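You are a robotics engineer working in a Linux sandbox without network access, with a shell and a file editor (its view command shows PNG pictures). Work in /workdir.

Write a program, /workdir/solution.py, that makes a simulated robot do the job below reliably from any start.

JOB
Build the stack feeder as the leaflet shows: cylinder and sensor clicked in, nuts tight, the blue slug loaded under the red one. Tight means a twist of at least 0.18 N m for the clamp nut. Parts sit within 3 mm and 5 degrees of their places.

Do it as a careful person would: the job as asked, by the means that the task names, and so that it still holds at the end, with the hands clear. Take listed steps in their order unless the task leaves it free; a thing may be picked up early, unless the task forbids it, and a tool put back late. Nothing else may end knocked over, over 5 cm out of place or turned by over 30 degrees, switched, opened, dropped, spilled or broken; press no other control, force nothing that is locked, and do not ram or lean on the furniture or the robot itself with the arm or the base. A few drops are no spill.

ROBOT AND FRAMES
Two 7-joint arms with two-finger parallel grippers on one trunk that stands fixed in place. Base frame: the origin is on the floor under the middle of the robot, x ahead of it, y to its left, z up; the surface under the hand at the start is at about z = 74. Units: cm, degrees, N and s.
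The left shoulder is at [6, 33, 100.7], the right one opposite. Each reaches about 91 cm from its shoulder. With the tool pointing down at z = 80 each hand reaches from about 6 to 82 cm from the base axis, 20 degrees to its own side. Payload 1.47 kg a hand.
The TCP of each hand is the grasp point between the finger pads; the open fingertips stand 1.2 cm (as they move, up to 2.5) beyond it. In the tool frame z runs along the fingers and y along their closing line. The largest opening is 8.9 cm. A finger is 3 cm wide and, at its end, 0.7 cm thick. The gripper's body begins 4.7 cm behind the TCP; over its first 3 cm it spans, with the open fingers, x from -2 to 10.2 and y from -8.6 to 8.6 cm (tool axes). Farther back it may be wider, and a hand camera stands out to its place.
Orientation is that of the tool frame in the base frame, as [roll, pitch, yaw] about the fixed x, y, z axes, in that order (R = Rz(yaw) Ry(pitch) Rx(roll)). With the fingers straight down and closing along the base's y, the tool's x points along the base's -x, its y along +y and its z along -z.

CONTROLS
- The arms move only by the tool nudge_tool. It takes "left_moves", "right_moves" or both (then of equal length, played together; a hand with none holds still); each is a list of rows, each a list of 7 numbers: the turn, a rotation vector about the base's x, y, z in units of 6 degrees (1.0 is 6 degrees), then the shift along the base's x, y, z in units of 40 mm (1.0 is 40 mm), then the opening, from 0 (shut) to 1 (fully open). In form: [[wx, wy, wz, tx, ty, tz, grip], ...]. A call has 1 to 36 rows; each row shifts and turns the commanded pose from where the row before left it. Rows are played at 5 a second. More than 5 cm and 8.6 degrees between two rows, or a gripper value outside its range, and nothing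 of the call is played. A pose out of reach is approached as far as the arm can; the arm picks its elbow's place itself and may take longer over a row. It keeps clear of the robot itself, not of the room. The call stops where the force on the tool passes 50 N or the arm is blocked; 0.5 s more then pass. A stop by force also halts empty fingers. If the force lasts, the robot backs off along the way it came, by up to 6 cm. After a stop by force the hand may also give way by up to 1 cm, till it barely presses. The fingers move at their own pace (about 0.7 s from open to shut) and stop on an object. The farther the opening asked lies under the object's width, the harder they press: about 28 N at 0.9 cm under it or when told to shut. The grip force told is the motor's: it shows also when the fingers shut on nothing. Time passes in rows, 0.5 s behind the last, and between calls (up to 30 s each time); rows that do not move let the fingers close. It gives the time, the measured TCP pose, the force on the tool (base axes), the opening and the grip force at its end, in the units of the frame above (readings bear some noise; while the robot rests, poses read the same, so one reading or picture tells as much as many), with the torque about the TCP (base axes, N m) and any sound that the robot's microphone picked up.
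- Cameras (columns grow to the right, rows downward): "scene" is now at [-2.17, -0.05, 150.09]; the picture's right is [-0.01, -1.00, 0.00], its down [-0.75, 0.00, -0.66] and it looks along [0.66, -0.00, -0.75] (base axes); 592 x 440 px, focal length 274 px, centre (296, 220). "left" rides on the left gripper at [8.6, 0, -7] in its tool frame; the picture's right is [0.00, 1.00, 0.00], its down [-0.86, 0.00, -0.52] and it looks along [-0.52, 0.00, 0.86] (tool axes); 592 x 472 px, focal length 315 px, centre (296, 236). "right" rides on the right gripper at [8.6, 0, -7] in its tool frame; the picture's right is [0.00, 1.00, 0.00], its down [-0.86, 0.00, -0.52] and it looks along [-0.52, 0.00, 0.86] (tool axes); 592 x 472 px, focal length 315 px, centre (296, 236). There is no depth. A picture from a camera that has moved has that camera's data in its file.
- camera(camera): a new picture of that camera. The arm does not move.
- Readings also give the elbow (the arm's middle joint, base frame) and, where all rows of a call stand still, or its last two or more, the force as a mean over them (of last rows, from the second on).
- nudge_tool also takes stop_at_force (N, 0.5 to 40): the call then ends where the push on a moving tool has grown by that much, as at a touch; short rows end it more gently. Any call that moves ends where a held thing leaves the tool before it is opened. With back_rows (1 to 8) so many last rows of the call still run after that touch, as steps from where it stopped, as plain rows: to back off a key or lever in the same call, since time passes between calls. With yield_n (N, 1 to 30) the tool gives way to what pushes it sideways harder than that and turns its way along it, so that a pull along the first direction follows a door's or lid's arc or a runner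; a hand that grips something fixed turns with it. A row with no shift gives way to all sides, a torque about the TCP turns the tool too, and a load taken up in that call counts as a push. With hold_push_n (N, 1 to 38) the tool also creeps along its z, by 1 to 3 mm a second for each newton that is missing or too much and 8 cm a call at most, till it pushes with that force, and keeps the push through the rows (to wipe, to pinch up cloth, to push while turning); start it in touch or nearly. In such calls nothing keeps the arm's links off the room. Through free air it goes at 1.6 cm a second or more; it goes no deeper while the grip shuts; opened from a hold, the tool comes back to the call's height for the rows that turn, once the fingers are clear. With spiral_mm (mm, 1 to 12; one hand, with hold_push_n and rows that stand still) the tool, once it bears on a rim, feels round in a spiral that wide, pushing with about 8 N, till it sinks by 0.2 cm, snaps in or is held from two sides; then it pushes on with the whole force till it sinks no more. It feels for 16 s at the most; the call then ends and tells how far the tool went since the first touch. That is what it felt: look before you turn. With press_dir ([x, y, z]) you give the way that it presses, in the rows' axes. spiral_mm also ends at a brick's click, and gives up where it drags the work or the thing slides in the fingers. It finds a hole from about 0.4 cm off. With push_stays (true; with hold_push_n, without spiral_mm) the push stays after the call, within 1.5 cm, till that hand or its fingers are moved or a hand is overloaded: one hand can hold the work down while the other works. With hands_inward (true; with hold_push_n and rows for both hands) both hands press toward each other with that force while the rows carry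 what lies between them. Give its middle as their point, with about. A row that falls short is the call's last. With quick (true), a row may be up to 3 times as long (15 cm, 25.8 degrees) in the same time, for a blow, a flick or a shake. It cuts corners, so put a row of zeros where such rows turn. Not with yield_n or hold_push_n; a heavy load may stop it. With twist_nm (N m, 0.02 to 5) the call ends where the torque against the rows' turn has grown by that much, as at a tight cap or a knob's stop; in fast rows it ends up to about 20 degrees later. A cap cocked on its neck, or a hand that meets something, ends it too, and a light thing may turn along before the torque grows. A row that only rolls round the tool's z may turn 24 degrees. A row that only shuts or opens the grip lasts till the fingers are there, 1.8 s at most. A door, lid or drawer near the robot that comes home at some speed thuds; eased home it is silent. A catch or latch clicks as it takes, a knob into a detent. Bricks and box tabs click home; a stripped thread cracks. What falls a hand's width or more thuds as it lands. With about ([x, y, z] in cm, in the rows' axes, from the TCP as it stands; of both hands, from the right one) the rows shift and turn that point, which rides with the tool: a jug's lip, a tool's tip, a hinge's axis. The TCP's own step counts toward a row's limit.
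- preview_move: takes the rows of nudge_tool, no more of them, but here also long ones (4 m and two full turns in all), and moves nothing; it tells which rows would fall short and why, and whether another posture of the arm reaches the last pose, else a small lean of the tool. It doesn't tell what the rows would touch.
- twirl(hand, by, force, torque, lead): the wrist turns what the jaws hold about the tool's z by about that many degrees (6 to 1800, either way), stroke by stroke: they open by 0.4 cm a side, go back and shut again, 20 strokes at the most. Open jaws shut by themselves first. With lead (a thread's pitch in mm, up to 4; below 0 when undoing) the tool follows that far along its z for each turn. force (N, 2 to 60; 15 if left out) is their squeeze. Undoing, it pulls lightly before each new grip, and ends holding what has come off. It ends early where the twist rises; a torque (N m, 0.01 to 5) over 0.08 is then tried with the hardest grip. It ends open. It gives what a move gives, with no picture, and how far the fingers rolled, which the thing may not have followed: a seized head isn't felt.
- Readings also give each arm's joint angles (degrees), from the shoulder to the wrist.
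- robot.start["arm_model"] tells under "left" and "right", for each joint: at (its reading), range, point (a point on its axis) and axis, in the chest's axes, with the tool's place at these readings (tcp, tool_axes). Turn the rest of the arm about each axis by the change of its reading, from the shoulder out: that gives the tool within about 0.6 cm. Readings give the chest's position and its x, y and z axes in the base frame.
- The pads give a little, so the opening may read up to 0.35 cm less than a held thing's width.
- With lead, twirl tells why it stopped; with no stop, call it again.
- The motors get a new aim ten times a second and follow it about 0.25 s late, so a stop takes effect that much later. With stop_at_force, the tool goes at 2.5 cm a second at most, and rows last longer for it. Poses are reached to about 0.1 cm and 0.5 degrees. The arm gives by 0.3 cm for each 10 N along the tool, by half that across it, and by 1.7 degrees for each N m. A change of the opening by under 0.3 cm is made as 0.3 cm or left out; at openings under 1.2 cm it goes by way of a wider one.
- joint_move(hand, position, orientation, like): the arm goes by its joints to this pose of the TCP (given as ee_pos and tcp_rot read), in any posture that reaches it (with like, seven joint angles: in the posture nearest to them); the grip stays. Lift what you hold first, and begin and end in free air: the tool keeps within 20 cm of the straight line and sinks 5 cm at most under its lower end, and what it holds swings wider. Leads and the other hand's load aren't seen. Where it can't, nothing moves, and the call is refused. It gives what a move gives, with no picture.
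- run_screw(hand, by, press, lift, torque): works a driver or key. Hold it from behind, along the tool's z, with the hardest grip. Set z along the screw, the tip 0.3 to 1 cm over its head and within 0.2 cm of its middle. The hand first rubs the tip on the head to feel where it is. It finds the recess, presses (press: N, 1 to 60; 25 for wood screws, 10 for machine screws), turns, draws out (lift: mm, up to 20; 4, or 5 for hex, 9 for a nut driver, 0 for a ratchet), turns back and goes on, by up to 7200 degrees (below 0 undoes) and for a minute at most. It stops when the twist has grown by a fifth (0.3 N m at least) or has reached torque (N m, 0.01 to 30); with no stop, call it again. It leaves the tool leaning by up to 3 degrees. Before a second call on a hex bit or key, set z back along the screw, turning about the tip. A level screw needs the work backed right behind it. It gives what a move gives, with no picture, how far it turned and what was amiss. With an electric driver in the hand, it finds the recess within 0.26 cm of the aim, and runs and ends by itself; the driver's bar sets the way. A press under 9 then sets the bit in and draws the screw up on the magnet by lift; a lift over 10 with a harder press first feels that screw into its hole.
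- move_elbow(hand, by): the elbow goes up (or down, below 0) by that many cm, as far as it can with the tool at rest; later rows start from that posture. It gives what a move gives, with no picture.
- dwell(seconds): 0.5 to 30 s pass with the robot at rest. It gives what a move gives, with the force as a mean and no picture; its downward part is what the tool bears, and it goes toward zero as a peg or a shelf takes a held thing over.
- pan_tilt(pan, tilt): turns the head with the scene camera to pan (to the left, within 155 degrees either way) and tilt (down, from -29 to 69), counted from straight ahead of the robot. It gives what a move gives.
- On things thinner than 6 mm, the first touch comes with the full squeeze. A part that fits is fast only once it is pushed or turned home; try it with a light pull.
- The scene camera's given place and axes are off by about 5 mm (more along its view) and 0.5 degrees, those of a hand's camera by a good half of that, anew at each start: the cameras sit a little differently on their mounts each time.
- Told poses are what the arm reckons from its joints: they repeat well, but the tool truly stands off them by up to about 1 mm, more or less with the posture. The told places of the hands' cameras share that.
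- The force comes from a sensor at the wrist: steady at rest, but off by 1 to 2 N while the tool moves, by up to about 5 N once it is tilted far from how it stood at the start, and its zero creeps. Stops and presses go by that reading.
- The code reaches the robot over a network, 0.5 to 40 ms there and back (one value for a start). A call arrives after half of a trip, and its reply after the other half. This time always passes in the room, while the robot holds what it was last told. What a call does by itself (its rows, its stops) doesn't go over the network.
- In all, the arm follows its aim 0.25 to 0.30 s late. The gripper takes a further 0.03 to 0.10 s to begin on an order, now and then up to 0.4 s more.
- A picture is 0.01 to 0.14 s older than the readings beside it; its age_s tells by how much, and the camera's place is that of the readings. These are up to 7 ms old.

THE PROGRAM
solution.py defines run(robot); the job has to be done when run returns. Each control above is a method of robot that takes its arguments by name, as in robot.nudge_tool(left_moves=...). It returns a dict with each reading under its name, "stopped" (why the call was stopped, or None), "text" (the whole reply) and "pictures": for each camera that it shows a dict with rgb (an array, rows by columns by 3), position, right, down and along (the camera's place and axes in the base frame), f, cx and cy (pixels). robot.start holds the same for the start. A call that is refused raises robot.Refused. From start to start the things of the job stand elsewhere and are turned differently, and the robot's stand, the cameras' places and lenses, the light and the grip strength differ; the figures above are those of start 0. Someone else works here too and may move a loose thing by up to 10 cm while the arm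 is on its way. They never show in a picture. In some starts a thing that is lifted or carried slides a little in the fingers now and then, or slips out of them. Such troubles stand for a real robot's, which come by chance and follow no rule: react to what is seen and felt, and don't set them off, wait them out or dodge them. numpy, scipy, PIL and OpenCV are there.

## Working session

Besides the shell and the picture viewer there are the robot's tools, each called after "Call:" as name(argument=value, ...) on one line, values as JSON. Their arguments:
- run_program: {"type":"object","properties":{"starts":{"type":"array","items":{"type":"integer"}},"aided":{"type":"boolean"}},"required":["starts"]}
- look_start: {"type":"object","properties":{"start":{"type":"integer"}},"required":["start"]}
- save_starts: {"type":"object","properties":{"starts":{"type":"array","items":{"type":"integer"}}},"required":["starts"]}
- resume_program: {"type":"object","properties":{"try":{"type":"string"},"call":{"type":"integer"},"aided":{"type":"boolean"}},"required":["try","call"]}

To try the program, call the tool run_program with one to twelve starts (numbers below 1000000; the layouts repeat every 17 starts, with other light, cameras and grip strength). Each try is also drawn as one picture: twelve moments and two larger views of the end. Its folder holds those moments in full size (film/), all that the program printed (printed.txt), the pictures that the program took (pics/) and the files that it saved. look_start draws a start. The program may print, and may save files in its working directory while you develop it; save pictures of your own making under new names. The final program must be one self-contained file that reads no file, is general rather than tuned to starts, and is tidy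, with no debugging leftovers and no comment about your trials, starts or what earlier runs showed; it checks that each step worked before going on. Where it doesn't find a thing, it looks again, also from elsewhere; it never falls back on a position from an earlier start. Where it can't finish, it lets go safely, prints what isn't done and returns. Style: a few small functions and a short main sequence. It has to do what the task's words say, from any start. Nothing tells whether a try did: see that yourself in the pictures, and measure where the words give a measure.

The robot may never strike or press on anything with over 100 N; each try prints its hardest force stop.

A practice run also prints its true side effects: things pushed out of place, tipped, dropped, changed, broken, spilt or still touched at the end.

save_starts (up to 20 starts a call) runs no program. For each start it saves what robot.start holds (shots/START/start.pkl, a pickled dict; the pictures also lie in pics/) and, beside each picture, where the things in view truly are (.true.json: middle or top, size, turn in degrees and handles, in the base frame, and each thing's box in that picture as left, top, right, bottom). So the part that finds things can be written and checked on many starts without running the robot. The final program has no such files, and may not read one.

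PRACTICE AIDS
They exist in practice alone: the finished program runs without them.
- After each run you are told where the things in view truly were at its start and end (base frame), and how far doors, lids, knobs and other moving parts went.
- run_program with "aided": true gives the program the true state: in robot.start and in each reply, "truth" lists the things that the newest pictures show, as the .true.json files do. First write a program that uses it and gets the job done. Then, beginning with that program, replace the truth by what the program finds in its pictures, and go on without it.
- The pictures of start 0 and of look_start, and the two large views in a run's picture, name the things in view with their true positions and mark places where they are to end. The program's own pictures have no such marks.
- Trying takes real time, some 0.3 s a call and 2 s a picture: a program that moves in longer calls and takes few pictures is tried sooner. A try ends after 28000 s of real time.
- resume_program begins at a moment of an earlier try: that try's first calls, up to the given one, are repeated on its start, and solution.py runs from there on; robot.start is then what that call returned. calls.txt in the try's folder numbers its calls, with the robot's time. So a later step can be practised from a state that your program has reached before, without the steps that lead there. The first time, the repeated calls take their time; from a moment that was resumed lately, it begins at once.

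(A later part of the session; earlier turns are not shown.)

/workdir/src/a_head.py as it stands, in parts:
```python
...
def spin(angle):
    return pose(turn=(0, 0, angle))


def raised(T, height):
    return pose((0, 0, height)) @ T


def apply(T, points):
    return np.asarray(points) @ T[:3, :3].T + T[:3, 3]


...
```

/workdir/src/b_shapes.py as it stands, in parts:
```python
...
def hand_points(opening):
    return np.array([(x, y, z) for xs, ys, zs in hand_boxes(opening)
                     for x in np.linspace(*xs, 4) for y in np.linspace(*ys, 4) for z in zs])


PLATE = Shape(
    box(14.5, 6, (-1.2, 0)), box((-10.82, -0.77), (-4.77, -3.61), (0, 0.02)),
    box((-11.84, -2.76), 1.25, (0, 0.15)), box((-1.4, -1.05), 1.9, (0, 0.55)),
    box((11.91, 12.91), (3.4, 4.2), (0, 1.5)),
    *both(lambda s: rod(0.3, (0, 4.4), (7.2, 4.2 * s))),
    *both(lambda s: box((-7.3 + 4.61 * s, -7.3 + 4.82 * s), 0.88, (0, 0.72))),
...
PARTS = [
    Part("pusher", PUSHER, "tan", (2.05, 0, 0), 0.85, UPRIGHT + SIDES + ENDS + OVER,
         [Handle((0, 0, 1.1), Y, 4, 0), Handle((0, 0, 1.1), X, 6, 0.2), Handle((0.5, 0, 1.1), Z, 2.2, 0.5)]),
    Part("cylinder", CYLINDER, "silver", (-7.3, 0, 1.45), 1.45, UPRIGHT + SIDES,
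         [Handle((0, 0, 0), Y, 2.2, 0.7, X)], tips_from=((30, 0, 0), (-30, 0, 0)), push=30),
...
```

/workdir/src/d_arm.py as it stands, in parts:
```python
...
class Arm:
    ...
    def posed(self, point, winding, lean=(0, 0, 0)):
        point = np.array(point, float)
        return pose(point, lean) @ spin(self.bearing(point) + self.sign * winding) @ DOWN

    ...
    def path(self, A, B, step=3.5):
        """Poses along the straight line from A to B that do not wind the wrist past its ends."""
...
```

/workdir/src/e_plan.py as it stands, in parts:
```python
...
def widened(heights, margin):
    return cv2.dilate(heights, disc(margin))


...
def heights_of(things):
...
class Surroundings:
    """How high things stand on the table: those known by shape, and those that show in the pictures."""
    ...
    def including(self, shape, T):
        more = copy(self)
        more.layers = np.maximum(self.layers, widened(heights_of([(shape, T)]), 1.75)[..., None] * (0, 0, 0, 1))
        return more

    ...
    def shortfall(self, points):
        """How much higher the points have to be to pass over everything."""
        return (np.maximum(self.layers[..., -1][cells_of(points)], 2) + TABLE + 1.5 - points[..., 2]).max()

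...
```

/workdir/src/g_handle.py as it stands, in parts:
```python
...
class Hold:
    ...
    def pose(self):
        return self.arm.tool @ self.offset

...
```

```bash
cd /workdir && cat src/b_shapes.py src/c_vision.py
```

```text
# ---------------------------------------------------------------- shapes

def prism(outline, low, high, axis=2):
    """A convex solid: its face planes, and samples of its edges with direction and both face normals."""
    count, up = len(outline), np.eye(3)[axis]
    foot, head = (np.roll(np.c_[outline, np.full(count, z)], axis + 1, 1) for z in (low, high))
    sides = np.cross(np.roll(foot, -1, 0) - foot, up)
    sides /= norm(sides, axis=1, keepdims=True)
    samples = []
    for i in range(count):
        edges = [(head[i - 1], head[i], sides[i - 1], up, False)]
        if high - low > 0.03:
            edges += [(foot[i - 1], foot[i], sides[i - 1], -up, False),
                      (foot[i], head[i], sides[i - 1], sides[i], count > 4)]
        for a, b, face, other_face, smooth in edges:
            pieces = int(norm(b - a) / 0.273) + 1
            samples += [[*(a + (k + 0.5) / pieces * (b - a)), *((b - a) / pieces), *face, *other_face, smooth]
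                        for k in range(pieces)]
    planes = np.vstack([np.c_[sides, (sides * foot).sum(1)], [*up, high], [*-up, -low]])
    return planes, np.array(samples)


def box(x, y, z):
    """Each extent is a pair of limits or a half width."""
    (x0, x1), (y0, y1), (z0, z1) = (sorted(v) if np.ndim(v) else (-v, v) for v in (x, y, z))
    return prism(np.array([(x0, y0), (x1, y0), (x1, y1), (x0, y1)]), z0, z1)


def rod(radius, span, at=(0, 0), axis=2):
    angles = np.linspace(0, 2 * np.pi, 32 if radius > 0.8 else 16, endpoint=False)
    radius *= 1 + angles[1] ** 2 / 12
    return prism(radius * np.c_[np.cos(angles), np.sin(angles)] + at, *span, axis)


def both(solid):
    """The solid for the side -1 and for the side +1."""
    return solid(-1), solid(1)


class Shape:
    """A union of solids, whose rounded edges seem to lie inside their faces by the bevel."""

    def __init__(self, *solids, bevel=0.005):
        self.solids, self.bevel = solids, bevel
        samples = np.vstack([samples for _, samples in solids])
        self.points = samples[:, :3]
        touching = sum((self.points @ planes[:, :3].T - planes[:, 3]).max(1) < 0.004 for planes, _ in solids)
        self.edges = samples[touching == 1]

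    def moved(self, T):
        """The solids of the shape at the pose T."""
        turn = T[:3, :3].T
        return [(np.c_[planes[:, :3] @ turn, planes[:, 3] + planes[:, :3] @ turn @ T[:3, 3]],
                 np.c_[(apply(T, samples[:, :3]), *(samples[:, k:k + 3] @ turn for k in (3, 6, 9)), samples[:, 12])])
                for planes, samples in self.solids]

    def middle(self, T=np.eye(4)):
        points = apply(T, self.points)
        return (points.min(0) + points.max(0)) / 2

    def entry(self, eye, points):
        """At which share of the way from the eye to each point the shape is met; inf where it is not."""
        first = np.full(len(points), np.inf)
        for planes, _ in self.solids:
            start = (planes[:, :3] @ eye - planes[:, 3] + 0.004)[:, None]
            slope = planes[:, :3] @ (points - eye).T + 1e-12
            share = -start / slope
            enters, leaves = np.where(slope < 0, share, 0).max(0), np.where(slope > 0, share, np.inf).min(0)
            first = np.where((enters > 0) & (enters < leaves), np.minimum(first, enters), first)
        return first

    def seen_from(self, eye):
        """The edge samples that show, and their directions."""
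        sight = eye - self.edges[:, :3]
        one, other = ((self.edges[:, k:k + 3] * sight).sum(1) > 0 for k in (6, 9))
        edges = self.edges[np.where(self.edges[:, 12] > 0, one ^ other, one | other)]
        edges = edges[self.entry(eye, edges[:, :3]) >= 1]
        return edges[:, :3] - self.bevel * (edges[:, 6:9] + edges[:, 9:12]) * (1 - edges[:, 12:]), edges[:, 3:6]


def finger_length(opening):
    """How far the fingertips stand beyond the TCP."""
    return np.sqrt(5.3 ** 2 - (opening / 2 - 1) ** 2) - 2.81


def hand_boxes(opening):
    tip, pad = finger_length(opening), opening / 2
    links = [(0, 0.72, 0, 3.75), (0.7, 1.2, 1.55, 3.75), (0.3, 2, 3.7, 5.7), (1, 3.6, 5.2, 7), (2, 4.9, 6.6, 8.6)]
    fingers = [((-1.55, 1.55), (side * (pad + inner), side * (pad + outer)), (tip - near, tip - far))
               for side in (-1, 1) for inner, outer, near, far in links]
    return fingers + [((-2, 2), (-5, 5), (-4.7, -8)), ((-5.8, 3.8), (-5, 5), (-8, -15)),
                      ((3.8, 11), (-1.5, 1.5), (-6.6, -10)), ((-5, 5), (-5, 5), (-15, -28))]


@cache
def hand_shape(opening):
    return Shape(*(box(*extents) for extents in hand_boxes(opening)))


@cache
def hand_points(opening):
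    return np.array([(x, y, z) for xs, ys, zs in hand_boxes(opening)
                     for x in np.linspace(*xs, 4) for y in np.linspace(*ys, 4) for z in zs])


PLATE = Shape(
    box(14.5, 6, (-1.2, 0)), box((-10.82, -0.77), (-4.77, -3.61), (0, 0.02)),
    box((-11.84, -2.76), 1.25, (0, 0.15)), box((-1.4, -1.05), 1.9, (0, 0.55)),
    box((11.91, 12.91), (3.4, 4.2), (0, 1.5)),
    *both(lambda s: rod(0.3, (0, 4.4), (7.2, 4.2 * s))),
    *both(lambda s: box((-7.3 + 4.61 * s, -7.3 + 4.82 * s), 0.88, (0, 0.72))),
    *(box(x, (2.07 * s, 2.49 * s), (0, 0.85)) for x in ((-1.39, 4.15), (10.23, 13.98)) for s in (-1, 1)),
    *(box(x, (1.37 * s, 1.62 * s), (0, 1.14)) for x in ((-11.55, -10.44), (-4.16, -3.05)) for s in (-1, 1)))
PUSHER = Shape(
    box((-1.5, 3), 2, (0, 2.2)), box((-3, -1.5), 2, (0, 0.65)),
    *both(lambda s: box((-3, -2.1), (0.4 * s, 2 * s), (0.65, 2.2))),
    *both(lambda s: box((-2.1, -1.5), (0.8 * s, 2 * s), (0.65, 2.2))), bevel=0.025)
CYLINDER = Shape(
    rod(1.1, (-2.9, 2.9), axis=0), rod(0.25, (4.5, 7.4), axis=0), rod(0.68, (7.4, 7.7), axis=0),
    *both(lambda s: box((2.9 * s, 4.5 * s), 1.3, 1.3)),
    *both(lambda s: rod(0.43, (1.3, 2.25), (3.7 * s, 0))), bevel=0.02)
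SENSOR = Shape(box(1, 0.8, (0, 4)), box(0.53, 0.42, (-0.04, 0)), box(1.01, 0.81, (1.38, 1.42)),
               box(0.6, (-0.84, -0.8), (1.8, 3.5)), bevel=0.035)
BRIDGE = Shape(
    box(2.8, 5.4, (2.7, 3.5)), rod(2.8, (3.5, 4.7)), rod(2.45, (4.7, 4.72)),
    *both(lambda s: box(2.8, (2.1 * s, 5.4 * s), (0, 2.7))), *both(lambda s: rod(0.34, (3.5, 3.52), (0, 4.2 * s))))
NUT = Shape(rod(1.28, (1.8, 3)), rod(0.72, (0.25, 1.8)), rod(0.95, (0, 0.25)), rod(0.32, (3, 3.02)), bevel=0.015)
TUBE = Shape(rod(2.4, (0, 10)))
SLUG = Shape(rod(2, (0, 2.5)), bevel=0.04)
LEAFLET = Shape(*Shape(box(21, (0, 29.7), (-0.02, 0))).moved(pose((0, 0, 0.55), (61, 0, 0))))


# ---------------------------------------------------------------- parts

X, Y, Z = np.eye(3)
Handle = namedtuple("Handle", "middle across width depth round_about", defaults=[None])
Grasp = namedtuple("Grasp", "tool middle width cost")
UPRIGHT, SIDES, ENDS, OVER = [(0, 0, 0)], [(90, 0, 0), (-90, 0, 0)], [(0, 90, 0), (0, -90, 0)], [(180, 0, 0)]
GAP = 0.8  # by so much the fingers open wider than a part


@dataclass
class Part:
    name: str
    shape: Shape
    colour: str
    place: tuple       # on the plate
    entry: float       # so far above its place it first meets the assembly
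    lies: list         # the turns in which it can lie, the right one first
    handles: list      # where it can be held, the best one first
    symmetry: int = 1  # it fits in so many turns about the vertical
    tips_from: tuple = ()  # turns from which it falls into the right one
    base: str = "plate"    # the thing that it is lined up with
    push: float = 0        # the force that clicks it in
    thread: float = 0      # so far it is screwed down
    overtravel: float = 0.4  # by so much it is lowered past its place, to be sure that it bears

    def resting(self, turn):
        """The pose in which the part lies on the origin."""
        T = pose(turn=turn)
        return pose((*-self.shape.middle(T)[:2], -apply(T, self.shape.points)[:, 2].min())) @ T

    @cached_property
    def grasps(self):
        grasps = []
        pitches = np.add.outer((0, 90, 180, 270), (-30, -15, -7, 0, 7, 15, 30, 45)).ravel()
        for rank, handle in enumerate(self.handles):
            axis, step = (Z, 180) if handle.round_about is None else (handle.round_about, 22.5)
            side = np.roll(handle.across, 1)
            start = pose(handle.middle)
            start[:3, :3] = np.c_[np.cross(handle.across, side), handle.across, side]
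            for angle, pitch in product(np.arange(0, 180, step), pitches):
                for flip in (0, 180):
                    T = pose(handle.middle, axis * angle) @ pose(-np.array(handle.middle)) @ start
                    T = T @ pose(turn=Y * pitch) @ spin(flip)
                    depth = min(handle.depth, self.room_for_fingers(T, handle.width))
                    if depth > -0.35:
                        tool = T @ pose(Z * (depth - finger_length(handle.width)))
                        grasps.append(Grasp(tool, handle.middle, handle.width, rank + 2 * (handle.depth - depth)))
        return grasps

    def room_for_fingers(self, T, width):
        """How far fingertips can go along T before they near a face on which the part may lie."""
        tips = apply(T, list(product((-1.55, 1.55), np.array((-1, 1)) * ((width + GAP) / 2 + 0.72), (0,))))
        low, high, way = self.shape.points.min(0), self.shape.points.max(0), T[:3, 2]
        room = np.where(way > 0, high - tips.max(0), tips.min(0) - low) - 0.2
        facing = np.abs(way) > 0.45
        return (room[facing] / np.abs(way[facing])).min()


def nut(name, y):
    return Part(name, NUT, "black", (7.2, y, 3.5), 1, UPRIGHT + ENDS[:1] + OVER + [(0, 79, 0)],
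                [Handle((0, 0, 2.4), X, 2.6, 0.8, Z), Handle((0, 0, 1.5), Z, 3, 0.5)], symmetry=16, thread=0.45)


def slug(colour):
    return Part(colour + " slug", SLUG, colour, (7.2, 0, 12.7), 0.8, UPRIGHT + ENDS[:1],
                [Handle((0, 0, 1.25), X, 4, 0, Z), Handle((0, 0, 1.25), Z, 2.5, 0.5)],
                symmetry=16, base="tube", overtravel=0)


PARTS = [
    Part("pusher", PUSHER, "tan", (2.05, 0, 0), 0.85, UPRIGHT + SIDES + ENDS + OVER,
         [Handle((0, 0, 1.1), Y, 4, 0), Handle((0, 0, 1.1), X, 6, 0.2), Handle((0.5, 0, 1.1), Z, 2.2, 0.5)]),
    Part("cylinder", CYLINDER, "silver", (-7.3, 0, 1.45), 1.45, UPRIGHT + SIDES,
         [Handle((0, 0, 0), Y, 2.2, 0.7, X)], tips_from=((30, 0, 0), (-30, 0, 0)), push=30),
    Part("sensor", SENSOR, "yellow", (12.41, 3.8, 0.18), 1.3, UPRIGHT + SIDES + ENDS + OVER,
         [Handle((0, 0, 2.2), X, 2, 0.6), Handle((0, 0, 2.2), Y, 1.6, 0.4)], push=25),
    Part("bridge", BRIDGE, "orange", (7.2, 0, 0), 4.4, UPRIGHT + SIDES[:1] + ENDS[:1] + OVER,
         [Handle((0, 0, 3.1), X, 5.6, 0.55), Handle((0, 3.8, 1.9), X, 5.6, 0.5), Handle((0, 4.4, 1.75), Z, 3.5, 0.5)],
         symmetry=2),
    nut("near nut", -4.2), nut("far nut", 4.2),
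    Part("tube", TUBE, "green", (7.2, 0, 3.5), 1.2, UPRIGHT + ENDS[:1],
         [Handle((0, 0, 7.5), X, 4.8, 0.5, Z)], symmetry=16, base="bridge"),
    slug("blue"), slug("red")]


# ---------------------------------------------------------------- pictures

COLOURS = {  # hue, saturation and brightness, with the table as white
    "tan": ((26, 52), (0.25, 0.54), (0.3, 2)), "yellow": ((28, 60), (0.54, 1), (0.3, 2)),
    "orange": ((-2, 22), (0.35, 1), (0.3, 2)), "red": ((-25, -2), (0.35, 1), (0.3, 2)),
    "green": ((90, 165), (0.2, 1), (0.15, 2)), "blue": ((200, 235), (0.4, 1), (0.35, 2)),
    "black": ((-60, 300), (0, 0.4), (0, 0.46)), "silver": ((-60, 300), (0, 0.25), (0.4, 0.8))}


def grid(x, y, step, z):
    rows, columns = np.meshgrid(np.arange(x[0], x[1] + 1e-6, step), np.arange(y[0], y[1] + 1e-6, step), indexing="ij")
    return np.stack([rows, columns, np.full_like(rows, z)], -1)


def sample(image, pixels):
    return cv2.remap(image, pixels.astype("f4"), None, cv2.INTER_LINEAR, borderMode=cv2.BORDER_REPLICATE)


class Picture:
    def __init__(self, shot, correction=np.eye(4)):
        self.told = pose(shot["position"])
        self.told[:3, :3] = Rotation.from_matrix(np.c_[shot["right"], shot["down"], shot["along"]]).as_matrix()
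        self.pose = self.told @ correction
        self.focal, self.centre = shot["f"], np.array([shot["cx"], shot["cy"]]) - 0.5
        self.screens = []  # shapes, with their poses, that hide what is behind them
        self.image = cv2.GaussianBlur(shot["rgb"].astype("f4"), (0, 0), 0.7)
        pixels = self.project(grid((30, 95), (-50, 50), 1, TABLE))
        table = sample(self.image, pixels)[self.inside(pixels)]
        self.image /= np.median(table[table.min(1) >= np.percentile(table.min(1), 65)], 0)

    def project(self, points):
        local = apply(inv(self.pose), points)
        return local[..., :2] * (self.focal / np.maximum(local[..., 2:], 1e-3)) + self.centre

    def inside(self, pixels):
        return ((pixels > 3) & (pixels < np.array(self.image.shape[1::-1]) - 4)).all(-1)

    def hidden(self, points, screens=None, beyond=1):
        """Which points lie behind a screen, or with a large `beyond`, on any line of sight to one."""
        hidden = np.zeros(len(points), bool)
        for shape, T in self.screens if screens is None else screens:
            hidden |= shape.entry(apply(inv(T), self.pose[:3, 3]), apply(inv(T), points)) < beyond
        return hidden

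    @cached_property
    def masks(self):
        hsv = cv2.cvtColor(self.image, cv2.COLOR_RGB2HSV)
        hsv[..., 0] = (hsv[..., 0] + 60) % 360 - 60
        return {name: (cv2.inRange(hsv, *zip(*np.array(limits, float))) / 255).astype("f4")
                for name, limits in COLOURS.items()}

    def shows(self, colour, points):
        pixels = self.project(points)
        return (sample(self.masks[colour], pixels) > 0.5) & self.inside(pixels)

    @cached_property
    def edge_maps(self):
        """For eight directions, how clear an edge of that direction lies near each pixel."""
        dx, dy = (cv2.Sobel(self.image, -1, *order, scale=1 / 8) for order in ((1, 0), (0, 1)))
        maps = []
        for angle in np.arange(8) * np.pi / 8:
            across = norm(dx * np.cos(angle) + dy * np.sin(angle), axis=2)
            along = norm(dy * np.cos(angle) - dx * np.sin(angle), axis=2)
            clear = np.clip((across - 1.5 * along - 0.01) / 0.04, 0, 1).astype("f4")
            maps.append(cv2.GaussianBlur(cv2.dilate(clear, np.ones((3, 3))), (0, 0), 1.2))
        return np.array(maps)

    def outline(self, shape, T):
        """The shape's edge samples in view: their points, pixels, normals in the picture and weights."""
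        samples, directions = shape.seen_from(apply(inv(T), self.pose[:3, 3]))
        points = apply(T, samples)
        pixels = self.project(points)
        tangents = self.project(apply(T, samples + directions)) - pixels
        lengths = norm(tangents, axis=1) + 1e-9
        keep = self.inside(pixels) & ~self.hidden(points)
        normals = tangents[:, ::-1] * (-1, 1) / lengths[:, None]
        return samples[keep], pixels[keep], normals[keep], np.minimum(lengths[keep] / 4, 1)

    def nearest_edges(self, pixels, normals, reach):
        """How far along each normal the nearest edge lies, and how clear it is."""
        steps = np.arange(-reach - 1, reach + 1.01, 0.5)
        lines = pixels[:, None] + normals[:, None] * steps[:, None]
        aside = normals[:, None, ::-1] * (-1, 1)
        profiles = sum(sample(self.image, lines + k * aside) for k in (-1, 0, 1)) / 3
        slopes = norm(profiles[:, 2:] - profiles[:, :-2], axis=2)
        before, here, after, steps = slopes[:, :-2], slopes[:, 1:-1], slopes[:, 2:], steps[2:-2]
        peaks = (here >= before) & (here > after)
        best = np.arange(len(pixels)), (np.sqrt(here) * peaks * np.exp(-(steps / reach) ** 2 / 2)).argmax(1)
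        bend = np.minimum(before - 2 * here + after, -1e-6)
        offsets = steps + np.clip((before - after) / bend, -1, 1) / 4
        return offsets[best], np.clip((here[best] - 0.012) / 0.04, 0, 1) * peaks[best]


def adjust(sights, spread, reaches):
    """Finds the unknowns that lay the shapes' edges onto those in the pictures.

    A sight is a picture, a shape and a function from the unknowns to the shape's pose. Also returns
    how much edge was found where it should be, and how much was looked for.
    """
    x, prior = np.zeros(len(spread)), np.diag(1 / np.square(spread))
    for reach in reaches:
        rows = []
        for picture, shape, place in sights:
            points, pixels, normals, weights = picture.outline(shape, place(x))
            if len(points):
                slopes = [((picture.project(apply(place(x + dx), points)) - pixels) * normals).sum(1) * 1e3
                          for dx in np.eye(len(x)) / 1e3]
                rows.append(np.c_[(*picture.nearest_edges(pixels, normals, reach), weights, *slopes)])
        if not rows:
            return x, 0, 1
        rows = np.vstack(rows)
        (offsets, clear, weights), slopes, step = rows[:, :3].T, rows[:, 3:], np.zeros(len(x))
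        for _ in range(6):
            trust = weights * clear / (1 + ((offsets - slopes @ step) / (0.3 * reach)) ** 2)
            step = np.linalg.solve((slopes.T * trust) @ slopes + prior, (slopes.T * trust) @ offsets - prior @ x)
        x = x + step
    return x, (weights * np.sqrt(clear) * np.exp(-((offsets - slopes @ step) / 1.3) ** 2)).sum(), weights.sum()


# How unsure a pose is along and about x, y and z
LEVEL = 2, 2, 0.001, 0.01, 0.01, 10           # of a thing on the table
TUMBLED = 2, 2, 1, 15, 15, 15                 # of one that lies on others
BUILT_IN = 0.2, 0.2, 0.08, 0.01, 0.01, 0.7    # of one that was measured before
PUT_IN = 0.2, 0.2, 0.2, 2, 2, 2               # of one that was just let go in its place
STEADY = 0.04, 0.1, 0.04, 0.1, 0.3, 0.1       # of a held part, in the tool's axes
SLID = 0.1, 0.1, 0.1, 0.3, 3, 0.3             # of one that has slid in the fingers
Fit = namedtuple("Fit", "pose support score")


def fit(shape, T, pictures, spread=LEVEL, reaches=(6, 4, 2.5, 2), pivot=None):
    pivot = pose(T[:3, 3]) if pivot is None else pivot
    arm = inv(pivot) @ T

    def place(x):
        return pivot @ pose(x[:3], x[3:]) @ arm

    x, found, sought = adjust([(picture, shape, place) for picture in pictures], spread, reaches)
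    return Fit(place(x), found / sought, found - 0.45 * sought)


def search(shape, poses, pictures, radius, step):
    """Slides the shape level from each of the poses; returns the best place for each, and its score."""
    shifts = grid((-radius, radius), (-radius, radius), step, 0).reshape(-1, 3)
    found = []
    for T in poses:
        scores = np.zeros(len(shifts))
        for picture in pictures:
            points, _, normals, weights = picture.outline(shape, T)
            stride = len(points) // 70 + 1
            pixels = picture.project(apply(T, points[::stride]) + shifts[:, None]).round().astype(int)
            columns, rows = np.moveaxis(np.clip(pixels, 0, np.array(picture.image.shape[1::-1]) - 1), 2, 0)
            ways = np.round(np.arctan2(*normals[::stride].T[::-1]) * 8 / np.pi).astype(int) % 8
            scores += (picture.edge_maps[ways, rows, columns] - 0.3) @ weights[::stride] * stride
        found.append((scores.max(), pose(shifts[scores.argmax()]) @ T))
    return sorted(found, key=lambda item: -item[0])


def best_fit(shape, poses, pictures, radius, step, count, spread=LEVEL):
    """Fits the most promising of the poses that differ from each other, and returns the best fit."""
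    starts = []
    for _, T in search(shape, poses, pictures, radius, step):
        if len(starts) < count and all(norm(turn_between(T, other)) > 25 for other in starts):
            starts.append(T)
    return max((fit(shape, T, pictures, spread) for T in starts), key=lambda found: found.score)


def calibrate(pictures, plate):
    """From views of the plate all round: how the camera sits on its mount, and the plate's pose."""
    def moved(x):
        return pose(plate[:3, 3]) @ pose(x[6:9], x[9:]) @ pose(-plate[:3, 3]) @ plate

    def seen_by(picture):
        return lambda x: picture.pose @ inv(picture.pose @ pose(x[:3], x[3:6])) @ moved(x)

    x, found, sought = adjust([(picture, PLATE, seen_by(picture)) for picture in pictures],
                              (0.5,) * 6 + LEVEL, (10, 7, 4, 3, 2, 2))
    return pose(x[:3], x[3:6]), Fit(moved(x), found / sought, found - 0.45 * sought)
```

```bash
cd /workdir && cat x_dev.py show.sh ed.py dev.py x_r.py; ls runs
```

```text
import pickle, time, traceback
np.set_printoptions(precision=2, suppress=True, linewidth=200)
COUNT, KEPT, LAST = [0], [], {}
def debug(picture, things, tag=''):
    im = np.clip(picture.image * 200, 0, 255).astype('u1')
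    im = cv2.resize(im, None, fx=2, fy=2, interpolation=cv2.INTER_CUBIC)
    for shape, T in things:
        for p in picture.outline(shape, T)[1]: cv2.circle(im, tuple(np.round((p * 2 + .5) * 8).astype(int)), 8, (255, 0, 255), -1, cv2.LINE_AA, 3)
    cv2.imwrite('dbg_%03d%s.jpg' % (COUNT[0], tag), im[..., ::-1])
def keep(hold, picture):
    pickle.dump(dict(shot=LAST['shot'], fix=hold.arm.camera_fix, tool=hold.arm.tool, width=hold.arm.width, part=hold.part.name, offset=hold.offset, grasp=tuple(hold.grasp), truth=LAST.get('truth')), open('hold_%03d.pkl' % COUNT[0], 'wb'))
TN = {'pusher': 'feed pusher', 'cylinder': 'feed cylinder', 'sensor': 'light sensor', 'bridge': 'tube bridge', 'near nut': 'clamp nut', 'far nut': 'clamp nut', 'tube': 'stack tube', 'blue slug': 'test slug', 'red slug': 'test slug'}
def truth_of(part, T):
    t = LAST.get('truth')
    if not t: return ''
    if isinstance(t, dict): t = t.get('things', [])
    mid = apply(T, part.shape.middle())
    c = [x for x in t if x['name'] == TN[part.name]]
    if not c: return 'truth -'
    c = min(c, key=lambda x: norm(mid - x['centre']))
    return 'truth %s tilt %s/%.0f' % (np.array(c['centre']) - mid, c['tilt'], np.degrees(np.arccos(np.clip(T[2, 2], -1, 1))))
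class Spy:
    def __init__(self, robot): self.robot = robot; self.start = robot.start; self.Refused = robot.Refused
    def __getattr__(self, name):
        def call(**kw):
            COUNT[0] += 1
            try: r = getattr(self.robot, name)(**kw)
            except self.Refused as e: print('    REFUSED', COUNT, name, e); raise
            if name == 'camera': LAST['shot'] = {k: v for k, v in r['pictures'][kw['camera']].items()}; LAST['truth'] = r.get('truth')
            lines = [l[:230] for l in r['text'].split('\n') if not l.startswith(('left_', 'right_', 't:', 'chest', 'head')) and l.strip()]
            if lines and name != 'camera' and lines not in (['done'], ['ok']):
                print('    [%d t=%s %s %s] %s' % (COUNT[0], r.get('t'), name, {k: v for k, v in kw.items() if k in ('stop_at_force', 'hold_push_n', 'spiral_mm')} or '', ' | '.join(lines)))
            return r
        return call
main = run
def run(robot):
    try: main(Spy(robot))
    except Exception: print(traceback.format_exc())
#!/bin/bash
sed -E 's/ ?\|? ?stops so far: [0-9]+, the hardest at [0-9]+ N//; s/ ?\|? ?(left|right) joints allow a turn about the tool.s z of: \[[^]]*\]//g; s/the force on the tool changed by as much as was asked; the commanded pose.*got/TOUCH/; s/; the commanded pose is now the measured one//' runs/$1*/printed.txt | grep -vE '^    \[[0-9]+ t=[0-9.]+ [a-z_]+ (\{[^}]*\})?\] *$' | cut -c1-${2:-250}
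def edit(p, *pairs):
    s = open(p).read()
    for a, b in pairs:
        assert s.count(a) == 1, (p, a, s.count(a))
        s = s.replace(a, b)
    open(p, 'w').write(s)
def between(p, a, b, new):
    s = open(p).read(); i = s.index(a); j = s.index(b, i) if b else len(s)
    open(p, 'w').write(s[:i] + new + s[j:])
import glob, pickle, time, json, sys
import numpy as np
np.set_printoptions(precision=2, suppress=True, linewidth=200)
for _f in sorted(glob.glob('/workdir/src/*.py')): exec(compile(open(_f).read(), _f, 'exec'))
def sets():
    for f in sorted(glob.glob('/workdir/runs/00[567]_*/data.pkl')):
        d, th, c = pickle.load(open(f, 'rb')); yield f.split('/')[-2], d, th, c
def sheet(ims, out, W=1800):
    rows = []; row = []
    for im in ims:
        if sum(i.shape[1] for i in row) + im.shape[1] > W and row: rows.append(row); row = []
        row.append(im)
    rows.append(row); S = np.zeros((sum(max(i.shape[0] for i in r) for r in rows), W, 3), 'u1'); y = 0
    for r in rows:
        x = 0
        for i in r: S[y:y + i.shape[0], x:x + i.shape[1]] = i[:, :W - x]; x += i.shape[1]
        y += max(i.shape[0] for i in r)
    cv2.imwrite(out, S[..., ::-1])

def run(robot):
    robot = Spy(robot)
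    class R: start = dict(robot.start, arm_model={s: {'point': [[6, 33 * k, 0]]} for s, k in (('left', 1), ('right', -1))})
    arm = Arm(R, 'left'); arm.robot = robot; arm.opening = 3.4
    target = arm.posed((65.3, 3, 86.2), 180)
    poses = arm.path(arm.tool, arm.tool, 3) + arm.path(arm.tool, target, 3)
    r = arm.play(poses); print(len(poses), arm.tool[:3, 3], r['t'], r['left_joint angles'])
    arm.go(raised(arm.tool, 8))
    arm.go(arm.posed((55, 20, 92), 121, (-60, 0, 0)))
    arm.go(arm.posed(arm.home, 121)); print(arm.tool[:3, 3])
    arm.park(); print('parked', arm.tool[:3, 3], turn_between(arm.tool, arm.posed(arm.home, 90)))
    arm.read(robot.dwell(seconds=1)); print(arm.tool[:3, 3])
002_start0
003_start0
004_start0
005_start17
005_start18
006_start17
006_start19
006_start20
006_start21
006_start22
006_start23
006_start24
006_start25
007_start26
007_start27
007_start28
007_start29
007_start30
007_start31
007_start32
007_start33
008_start30
009_start21
009_start25
010_start0
011_start35
012_start35
013_start34
013_start52
014_start50
015_start50
016_start50
017_start50
```

```bash
cd /workdir && ls runs/014_start50 | head -20; sed -n '283,297p' runs/014_start50/calls.txt | cut -c1-700; grep -n -A12 -B14 '\[293 ' runs/014_start50/printed.txt | cut -c1-330
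```

```text
calls.txt
dbg_039r.jpg
dbg_042.jpg
dbg_050.jpg
dbg_050b.jpg
dbg_053.jpg
dbg_053b.jpg
dbg_063c.jpg
dbg_076r.jpg
dbg_085r.jpg
dbg_088.jpg
dbg_096.jpg
dbg_110r.jpg
dbg_113.jpg
dbg_121.jpg
dbg_121b.jpg
dbg_124.jpg
dbg_124b.jpg
dbg_135c.jpg
dbg_146r.jpg
283 590.0 s dwell
284 590.0 s camera
285 591.5 s nudge_tool
286 592.5 s dwell
287 592.5 s camera
288 595.4 s nudge_tool
289 596.4 s nudge_tool
290 598.2 s nudge_tool
291 603.2 s nudge_tool
292 606.1 s joint_move
293 611.5 s nudge_tool
294 615.9 s nudge_tool
295 616.7 s nudge_tool
296 617.7 s dwell
297 617.7 s camera
222-  gripped 2.6 [-0.06 -0.02  0.02] [0.1 0.1 0.2]
223-    [280 t=585.6 nudge_tool ] right joints allow a turn about the tool's z of: [170.0, -210.0]
224-    [281 t=588.0 nudge_tool ] right joints allow a turn about the tool's z of: [180.0, -200.0]
225-    [282 t=589.0 nudge_tool {'stop_at_force': 8}] right joints allow a turn about the tool's z of: [180.0, -200.0]
226-  in hand [-0.06  0.08 -0.06] [-0.  0. -0.] 0.6 truth [0.07 0.08 0.06] tilt 0/0
227-  base [-0.03 -0.04 -0.  ] [-0.   -0.   -0.07] 0.76 miss [-0.06  0.01 -2.23] [ 0.1  0.2 -0.2]
228-    [285 t=591.5 nudge_tool {'stop_at_force': 8}] right joints allow a turn about the tool's z of: [180.0, -200.0]
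229-  in hand [-0.   -0.01 -0.  ] [-0.   0.1 -0. ] 0.64 truth [0.01 0.06 0.03] tilt 1/0
230-  base [-0.03 -0.02 -0.01] [-0.    0.   -0.09] 0.76 miss [ 0.09  0.01 -1.57] [ 0.1 -0.1  0.3]
231-    [288 t=595.4 nudge_tool {'stop_at_force': 4}] right joints allow a turn about the tool's z of: [180.0, -200.0] | stopped in row 10 (right hand): the force on the tool changed by as much as was asked; the commanded pose now lies on the row's line, as far along as the tool got
232-  lowered [-0.01 -0.05  0.57]
233-    [289 t=596.4 nudge_tool ] right joints allow a turn about the tool's z of: [180.0, -200.0]
234-    [290 t=598.2 nudge_tool ] right joints allow a turn about the tool's z of: [180.0, -200.0]
235-    [291 t=603.2 nudge_tool ] right joints allow a turn about the tool's z of: [250.0, -270.0]
236:    [293 t=611.5 nudge_tool ] left joints allow a turn about the tool's z of: [200.0, -190.0] | stops so far: 1, the hardest at 57 N | stopped in row 21 (left hand): the force on the tool passed its limit at 57 N (the readings are from after the stop); the commanded pose is now the measured one
237-TROUBLE the left hand did not get to its aim [293]
238-    [294 t=615.9 nudge_tool ] left joints allow a turn about the tool's z of: [70.0, -310.0] | stops so far: 1, the hardest at 57 N
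239-    [295 t=616.7 nudge_tool {'stop_at_force': 8}] left joints allow a turn about the tool's z of: [70.0, -310.0] | stops so far: 1, the hardest at 57 N
240-    [296 t=617.7 dwell ] stops so far: 1, the hardest at 57 N
241-    [298 t=625.5 nudge_tool ] left joints allow a turn about the tool's z of: [320.0, -60.0] | stops so far: 1, the hardest at 57 N
242-    [299 t=626.3 nudge_tool ] left joints allow a turn about the tool's z of: [330.0, -50.0] | stops so far: 1, the hardest at 57 N
243-    [300 t=627.1 nudge_tool {'stop_at_force': 8}] left joints allow a turn about the tool's z of: [330.0, -50.0] | stops so far: 1, the hardest at 57 N
244-    [301 t=628.1 dwell ] stops so far: 1, the hardest at 57 N
245-  sits [ 0.02 -0.03  0.56] [-0.2  0.1 -0. ] 0.72 [0.99 0.98]
246-    [303 t=633.0 nudge_tool ] left joints allow a turn about the tool's z of: [200.0, -180.0] | stops so far: 1, the hardest at 57 N
247-    [304 t=634.4 nudge_tool {'stop_at_force': 8}] left joints allow a turn about the tool's z of: [200.0, -180.0] | stops so far: 1, the hardest at 57 N
248-    [305 t=697.7 twirl ] stops so far: 1, the hardest at 57 N | fingers rolled: 1080.0 | strokes: 7
```

```bash
cd /workdir && for r in 015 016 017; do echo == $r; cut -c1-200 runs/${r}_start50/printed.txt | head -12; done; grep -n 'joint_move' runs/014_start50/calls.txt | tr '\n' ';' | cut -c1-900
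cat > solution.py <<'EOF'
def run(robot):
    s = robot.start
    print(s['left_ee_pos'], s['left_tcp_rot'], s['left_joint angles'], s['right_ee_pos'], s['right_tcp_rot'])
    r = robot.dwell(seconds=1)
    print(r['left_ee_pos'], r['left_tcp_rot'], r['right_ee_pos'], r['right_tcp_rot'])
EOF
```

```text
== 015
t: 611.5
left_ee_pos: [63.32, 3.98, 83.61]
left_tcp_rot: [179.7, 2.9, -28.8]
left_wrist_force: [-1.9, 0.2, -0.4]
left_moment: [-0.02, -0.26, -0.02]
left_gripper_width: 3.44
left_finger_force: 0.1
left_joint angles: [11.4, 46.2, 23.1, 74.2, -17.7, 66.1, 7.3]
left_elbow: [29.59, 26.1, 117.51]
right_ee_pos: [32.98, -48.02, 102.95]
right_tcp_rot: [180.0, 0.1, 60.7]
right_wrist_force: [-0.4, 0.4, -0.4]
== 016
[33.01, 48.03, 102.99] [-180.0, 0.2, -60.8] [-28.2, -33.6, -0.6, 136.9, -0.6, 76.7, -89.4]
    [1 t=610.5 nudge_tool ] left joints allow a turn about the tool's z of: [200.0, -180.0]
19 [65.29  3.03 90.14] 610.5 [12.1, 45.8, 24.9, 64.7, -18.4, 73.3, 8.7]
[65.21  3.02 90.07]
    [3 t=616.4 nudge_tool ] left joints allow a turn about the tool's z of: [170.0, -350.0]
    [5 t=621.6 nudge_tool ] left joints allow a turn about the tool's z of: [190.0, -180.0]
19 [65.27  2.98 90.18] 621.6 [13.2, 45.6, 23.2, 64.4, -17.0, 73.4, 8.1]
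[65.28  3.   90.06]
    [7 t=627.5 nudge_tool ] left joints allow a turn about the tool's z of: [170.0, -350.0]
== 017
    [1 t=611.3 nudge_tool ] left joints allow a turn about the tool's z of: [200.0, -180.0]
21 [65.21  3.02 86.25] 611.3 [12.3, 47.0, 23.4, 68.9, -18.5, 67.6, 9.1]
    [2 t=612.6 nudge_tool ] left joints allow a turn about the tool's z of: [190.0, -180.0]
    [3 t=615.4 nudge_tool ] left joints allow a turn about the tool's z of: [140.0, -290.0]
    [4 t=618.6 nudge_tool ] left joints allow a turn about the tool's z of: [200.0, -310.0]
    [5 t=619.4 nudge_tool {'stop_at_force': 8}] left joints allow a turn about the tool's z of: [200.0, -320.0]
[ 33.09  47.98 102.95]
parked [ 33.    48.   102.98] [ 0.05 -0.09  0.2 ]
[ 32.99  48.   102.98]
2:2 3.6 s joint_move;3:3 6.5 s joint_move;17:17 32.0 s joint_move;30:30 58.5 s joint_move;66:66 129.9 s joint_move;78:78 165.7 s joint_move;102:102 215.3 s joint_move;137:137 288.9 s joint_move;163:163 337.1 s joint_move;188:188 388.5 s joint_move;225:225 467.5 s joint_move;255:255 529.5 s joint_move;265:265 556.5 s joint_move;292:292 606.1 s joint_move;320:320 819.4 s joint_move;330:330 845.5 s joint_move;364:364 1052.2 s joint_move;374:374 1081.3 s joint_move;402:402 1135.2 s joint_move;434:434 1190.6 s joint_move;465:465 1244.3 s joint_move;
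```

Call:
resume_program(try="014_start50", call=292)

```text
start 50: the program ran to its end; ended at 608 s after 1 calls; force stops 0; side effects: none; picture: runs/018_start50/film.png
truly, at the start (base frame, cm): feed pusher middle [54.3, 15.7, 75.1], turned -86.0 degrees; tube bridge middle [63.2, -24.3, 76.3], turned -117.0 degrees; stack tube middle [59.2, -9.5, 79.0], turned 178.0 degrees; test slug middle [61.3, 25.4, 75.2], turned 0.0 degrees; test slug middle [55.0, 7.0, 75.2], turned 46.0 degrees; feed cylinder middle [61.4, 43.3, 75.3], turned -25.0 degrees; light sensor middle [68.2, 30.0, 74.8], turned 77.0 degrees; clamp nut middle [69.7, -12.3, 75.5], turned 55.0 degrees; clamp nut middle [49.8, -17.5, 75.5], turned 127.0 degrees
truly, at the end (base frame, cm): feed pusher middle [69.5, 8.1, 76.3], turned -90.0 degrees; tube bridge middle [69.5, 3.0, 77.5], turned -90.0 degrees; stack tube middle [59.2, -9.5, 79.0], turned 178.0 degrees; test slug middle [61.3, 25.4, 75.2], turned 0.0 degrees; test slug middle [55.0, 7.0, 75.2], turned 46.0 degrees; feed cylinder middle [69.5, 15.9, 77.2], turned -90.0 degrees; light sensor middle [73.3, -2.2, 77.4], turned -90.0 degrees; clamp nut middle [65.3, 3.0, 80.8], turned 71.0 degrees; clamp nut middle [49.8, -17.5, 75.5], turned 127.0 degrees; camera tray middle [66.5, -44.5, 75.7], turned -90.0 degrees
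[33.01, 48.03, 102.99] [-180.0, 0.2, -60.8] [-28.2, -33.6, -0.6, 136.9, -0.6, 76.7, -89.4] [33.0, -47.97, 102.99] [180.0, 0.1, 60.8]
[33.01, 48.03, 102.99] [-180.0, 0.2, -60.8] [33.0, -47.98, 102.99] [180.0, 0.1, 60.8]
```

```bash
cd /workdir && grep -nE '^    \[(1[6-9][0-9]|2[0-8][0-9]) |^plan|^=====' runs/014_start50/printed.txt | sed -E 's/ joints allow.*//' | awk '{print}' | cut -c1-110 | awk 'NR%1==0' | grep -E 'left|plan|====' | tail -20
```

```text
142:    [186 t=382.2 nudge_tool ] left
143:    [187 t=386.8 nudge_tool ] left
148:plan sensor right True 2 pick lean [7. 0. 0.] 122.0 place lean [ 0. -7.  0.] 204.0 [73.3 -2.2 75.4] [ -0. 
175:===== bridge [223]
182:plan bridge right True 5.6 pick lean [-3. -6. -0.] 216.0 place lean [ 0. -7.  0.] 210.0 [69.5  3.  75.2] [
205:    [256 t=534.7 nudge_tool ] left
206:    [259 t=543.6 nudge_tool ] left
207:    [260 t=544.4 nudge_tool ] left
208:    [261 t=545.1 nudge_tool {'stop_at_force': 8}] left
210:===== near nut [263]
211:    [264 t=550.9 nudge_tool ] left
216:plan near nut right True 2.6 pick lean [-0.  0.  0.] 202.0 place lean [0. 0. 0.] 189.0 [65.3  3.  78.7] [ 
264:===== far nut [318]
273:plan far nut left True 2.6 pick lean [-5. -5. -0.] 189.0 place lean [-3. -6. -0.] 182.0 [73.7  3.  78.7] [
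314:===== tube [362]
323:plan tube left True 4.8 pick lean [ 0. -0.  0.] 172.0 place lean [0. 0. 0.] 183.0 [69.5  3.  78.7] [ 0.  0
355:===== blue slug [400]
365:plan blue slug left True 4 pick lean [-6. -3. -0.] 125.0 place lean [-3. -6. -0.] 183.0 [69.5  3.  87.9] [
391:===== red slug [432]
400:plan red slug left True 4 pick lean [-4. -6. -0.] 174.0 place lean [-3. -6. -0.] 183.0 [69.5  3.  87.9] [ 
```

Call:
resume_program(try="014_start50", call=265)

```text
start 50: the program ran to its end; ended at 558 s after 1 calls; force stops 0; side effects: none; picture: runs/019_start50/film.png
truly, at the start (base frame, cm): feed pusher middle [54.3, 15.7, 75.1], turned -86.0 degrees; tube bridge middle [63.2, -24.3, 76.3], turned -117.0 degrees; stack tube middle [59.2, -9.5, 79.0], turned 178.0 degrees; test slug middle [61.3, 25.4, 75.2], turned 0.0 degrees; test slug middle [55.0, 7.0, 75.2], turned 46.0 degrees; feed cylinder middle [61.4, 43.3, 75.3], turned -25.0 degrees; light sensor middle [68.2, 30.0, 74.8], turned 77.0 degrees; clamp nut middle [69.7, -12.3, 75.5], turned 55.0 degrees; clamp nut middle [49.8, -17.5, 75.5], turned 127.0 degrees
truly, at the end (base frame, cm): feed pusher middle [69.5, 8.1, 76.3], turned -90.0 degrees; tube bridge middle [69.5, 3.0, 77.5], turned -90.0 degrees; stack tube middle [59.2, -9.5, 79.0], turned 178.0 degrees; test slug middle [61.3, 25.4, 75.2], turned 0.0 degrees; test slug middle [55.0, 7.0, 75.2], turned 46.0 degrees; feed cylinder middle [69.5, 15.9, 77.2], turned -90.0 degrees; light sensor middle [73.3, -2.2, 77.4], turned -90.0 degrees; clamp nut middle [69.7, -12.3, 75.5], turned 55.0 degrees; clamp nut middle [49.8, -17.5, 75.5], turned 127.0 degrees; camera tray middle [66.5, -44.5, 75.7], turned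 -90.0 degrees
[33.0, 48.04, 102.98] [-180.0, 0.2, -60.9] [-28.3, -33.6, -0.6, 136.9, -0.5, 76.7, -89.5] [33.02, -47.98, 103.03] [179.9, -0.1, 60.8]
[33.0, 48.04, 102.99] [-180.0, 0.2, -60.8] [33.02, -47.98, 103.03] [179.9, -0.1, 60.8]
```

```bash
cd /workdir && grep -H 'SLID' runs/01[0-4]*/printed.txt | cut -c1-220; cat t_hv2.py; grep -h -A1 'twirl \]' runs/01[34]*/printed.txt | cut -c1-420 | head -40
```

```text
runs/013_start34/printed.txt:  in hand [ 0.03 -0.02  0.05] [ 0.  -0.2  0. ] 0.51  in hand [-0.42 -0.    0.51] [-0.  -1.2 -0. ] 0.73 SLID truth [ 0.16 -0.1   0.5 ] tilt 0/1
runs/013_start34/printed.txt:  in hand [0.02 0.06 0.02] [ 0.   0.1 -0. ] 0.72  in hand [-0.18  0.04  0.26] [ 0.2  1.6 -0. ] 0.84 SLID truth [0.   0.08 0.23] tilt 0/1
runs/013_start34/printed.txt:  in hand [-0.03  0.08  0.02] [ 0.  -0.2 -0. ] 0.58  in hand [-0.22  0.05  0.17] [-0.1  1.3 -0. ] 0.77 SLID truth [0.12 0.01 0.15] tilt 0/1
runs/013_start52/printed.txt:  in hand [-0.01  0.09  0.01] [ 0.   0.2 -0. ] 0.72  in hand [-0.02  0.11  0.06] [ 0.   1.5 -0.2] 0.83 SLID truth [0.09 0.09 0.09] tilt 90/91
runs/013_start52/printed.txt:  in hand [ 0.15 -0.03  0.16] [0.  0.2 0. ] 0.65  in hand [-0.3  -0.    0.64] [-0.   0.2 -0. ] 0.81 SLID truth [ 0.19 -0.26  0.46] tilt 1/0
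runs/013_start52/printed.txt:  in hand [-0.03  0.16 -0.04] [ 0.  -0.2  0. ] 0.65  in hand [-0.52  0.14  0.42] [ 0.1 -1.4  0. ] 0.86 SLID truth [0.16 0.03 0.31] tilt 1/1
runs/013_start52/printed.txt:  in hand [ 0.02 -0.04  0.06] [-0.  -0.1 -0. ] 0.81  in hand [-0.14 -0.03  0.26] [ 0.   0.8 -0. ] 0.91 SLID truth [ 0.19 -0.11  0.21] tilt 0/1
runs/013_start52/printed.txt:  in hand [-0.   -0.06  0.04] [-0.   0.1  0. ] 0.51  in hand [-0.17 -0.04  1.12] [ 0.2  1.5 -0. ] 0.68 SLID truth [0.25 0.01 0.08] tilt 1/2
runs/013_start52/printed.txt:  in hand [ 0.01 -0.01 -0.02] [ 0.   0.7 -0. ] 0.61  in hand [-0.16  0.04  0.14] [0.2 0.4 0. ] 0.73 SLID truth [0.35 0.11 0.31] tilt 1/1
runs/013_start52/printed.txt:  in hand [ 0.22 -0.11  0.15] [-0.  -0.2 -0. ] 0.54  in hand [-0.03 -0.12  0.65] [0.  2.3 0. ] 0.84 SLID truth [0.16 0.   0.11] tilt 0/2
runs/014_start50/printed.txt:  in hand [-0.02  0.   -0.04] [-0.  -0.3 -0. ] 0.67 SLID [ 0.3  -0.    0.41] [ 0.  16.3 -0. ] 0.84 truth [ 0.04  0.55 -0.15] tilt 0/16
from dev import *
P = {p.name: p for p in PARTS}
ims = []
for spec in sys.argv[1:]:
    run, n = spec.split(':')
    f = min(glob.glob(f'runs/{run}*/hold_*.pkl'), key=lambda f: abs(int(f.split('_')[-1][:-4]) - int(n)))
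    h = pickle.load(open(f, 'rb')); part = P[h['part']]
    pic = Picture(h['shot'], h['fix']); pic.screens = [(hand_shape(round(h['width'], 1)), h['tool'])]
    T = h['tool'] @ h['offset']; px = pic.outline(part.shape, T)[1]
    lo = np.maximum(px.min(0) - 15, 0).astype(int); hi = (px.max(0) + 15).astype(int)
    k = min(580 / (hi - lo).max(), 5)
    im = cv2.resize(np.clip(pic.image[lo[1]:hi[1], lo[0]:hi[0]] * 200, 0, 255).astype('u1'), None, fx=k, fy=k, interpolation=cv2.INTER_CUBIC)
    for p in px: cv2.circle(im, tuple(np.round(((p - lo + .5) * k - .5) * 8).astype(int)), 10, (255, 0, 255), -1, cv2.LINE_AA, 3)
    cv2.putText(im, spec, (3, 14), 0, .5, (0, 255, 255)); ims.append(im)
sheet(ims, 'v/a.png', 1760)
    [283 t=627.4 twirl ] fingers rolled: 1170.0 | strokes: 7
  twirled [-0.03  0.03 -0.28] [-0.46 -0.61 -0.  ]
    [284 t=687.3 twirl ] fingers rolled: 900.0 | strokes: 6
  twirled [-0.05 -0.01 -0.48] [ 0.01 -0.22  0.  ]
    [285 t=710.1 twirl ] fingers rolled: 110.0 | strokes: 3 | stopped: the twist at the wrist rose to the torque asked for
  twirled [ 0.02  0.02 -0.54] [-0.19  0.07  0.  ]
--
    [324 t=839.0 twirl ] fingers rolled: 1060.0 | strokes: 7
  twirled [ 0.02  0.06 -0.35] [-0.48  0.38  0.  ]
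    [325 t=898.2 twirl ] fingers rolled: 900.0 | strokes: 6
  twirled [ 0.04  0.04 -0.5 ] [0.53 0.61 0.  ]
    [326 t=930.8 twirl ] fingers rolled: 207.0 | strokes: 4 | stopped: the twist at the wrist rose to the torque asked for
  twirled [ 0.01  0.05 -0.65] [-0.3   0.81  0.  ]
--
    [386 t=856.7 twirl ] fingers rolled: 1070.0 | strokes: 7
  twirled [ 0.05 -0.05 -0.21] [0.67 0.06 0.  ]
    [387 t=916.4 twirl ] fingers rolled: 900.0 | strokes: 6
  twirled [ 0.05 -0.02 -0.3 ] [-0.08 -0.63 -0.  ]
    [388 t=949.5 twirl ] fingers rolled: 206.0 | strokes: 4 | stopped: the twist at the wrist rose to the torque asked for
  twirled [ 0.03 -0.05 -0.34] [ 0.68 -0.87  0.  ]
--
    [429 t=1092.7 twirl ] fingers rolled: 1060.0 | strokes: 7
  twirled [ 0.03  0.07 -0.01] [-0.42 -1.32 -0.  ]
    [430 t=1135.0 twirl ] fingers rolled: 119.0 | strokes: 7 | stopped: the arm has no room for the strokes
  twirled [-0.01  0.12 -0.  ] [ 0.09 -1.11  0.  ]
    [431 t=1182.3 twirl ] fingers rolled: 308.0 | strokes: 7 | stopped: the arm has no room for the strokes
  twirled [ 0.03  0.01 -0.09] [ 0.1  -1.06  0.  ]
    [432 t=1193.9 twirl ] fingers rolled: 53.0 | strokes: 4 | stopped: the arm has no room for the strokes
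  twirled [-0.05  0.05 -0.07] [ 0.21 -1.11  0.  ]
    [433 t=1254.9 twirl ] fingers rolled: 322.0 | strokes: 10
  twirled [ 0.03  0.04 -0.2 ] [-0.07 -1.08 -0.  ]
    [434 t=1257.6 twirl ] fingers rolled: 0.0 | strokes: 0 | stopped: the wrist has no room to roll
  twirled [-0.01  0.   -0.2 ] [-0.29 -1.04 -0.  ]
--
    [445 t=1308.6 twirl ] fingers rolled: 349.0 | strokes: 4 | stopped: the twist at the wrist rose to the torque asked for
  twirled [-0.02 -0.05 -0.09] [ 0.29 -1.88  0.  ]
--
    [305 t=697.7 twirl ] stops so far: 1, the hardest at 57 N | fingers rolled: 1080.0 | strokes: 7
  twirled [-0.01  0.11 -0.15] [-0.09  0.05  0.  ]
--
```

```bash
cd /workdir && cat > t_x.py <<'EOF'
from dev import *
class R: start = {'arm_model': {s: {'point': [[6, 33 * k, 0]]} for s, k in (('left', 1), ('right', -1))}, 'chest position': [0, 0, 100.7], 'left_ee_pos': [33, 48, 103], 'left_tcp_rot': [180, 0, -60.8], 'left_gripper_width': 8.9, 'left_joint angles': [0] * 7}
arm = Arm(R, 'left')
plate = pose((69.5, 10.2, 75.2)) @ spin(-90)
P = {p.name: p for p in PARTS}
known = [(PLATE, plate)] + [(P[n].shape, plate @ pose(P[n].place)) for n in ('pusher', 'cylinder', 'sensor', 'bridge')]
a = Surroundings.__new__(Surroundings); b = heights_of(known)
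a.layers = np.dstack([b] + [widened(b, m) for m in (0.25, 0.75, 1.75)])
a = a.including(NUT, raised(plate @ pose(P['near nut'].place), 0.57))
target = arm.posed((65.3, 3, 83.3), 180)
for w in (8.9, 3.4):
    print(w, max(T[2, 3] + a.shortfall(apply(T, hand_points(w))) for T in [arm.tool] + arm.path(arm.tool, target, 1)))
EOF
python t_x.py
```

```text
8.9 82.62936912423154
3.4 86.2295704663955
```

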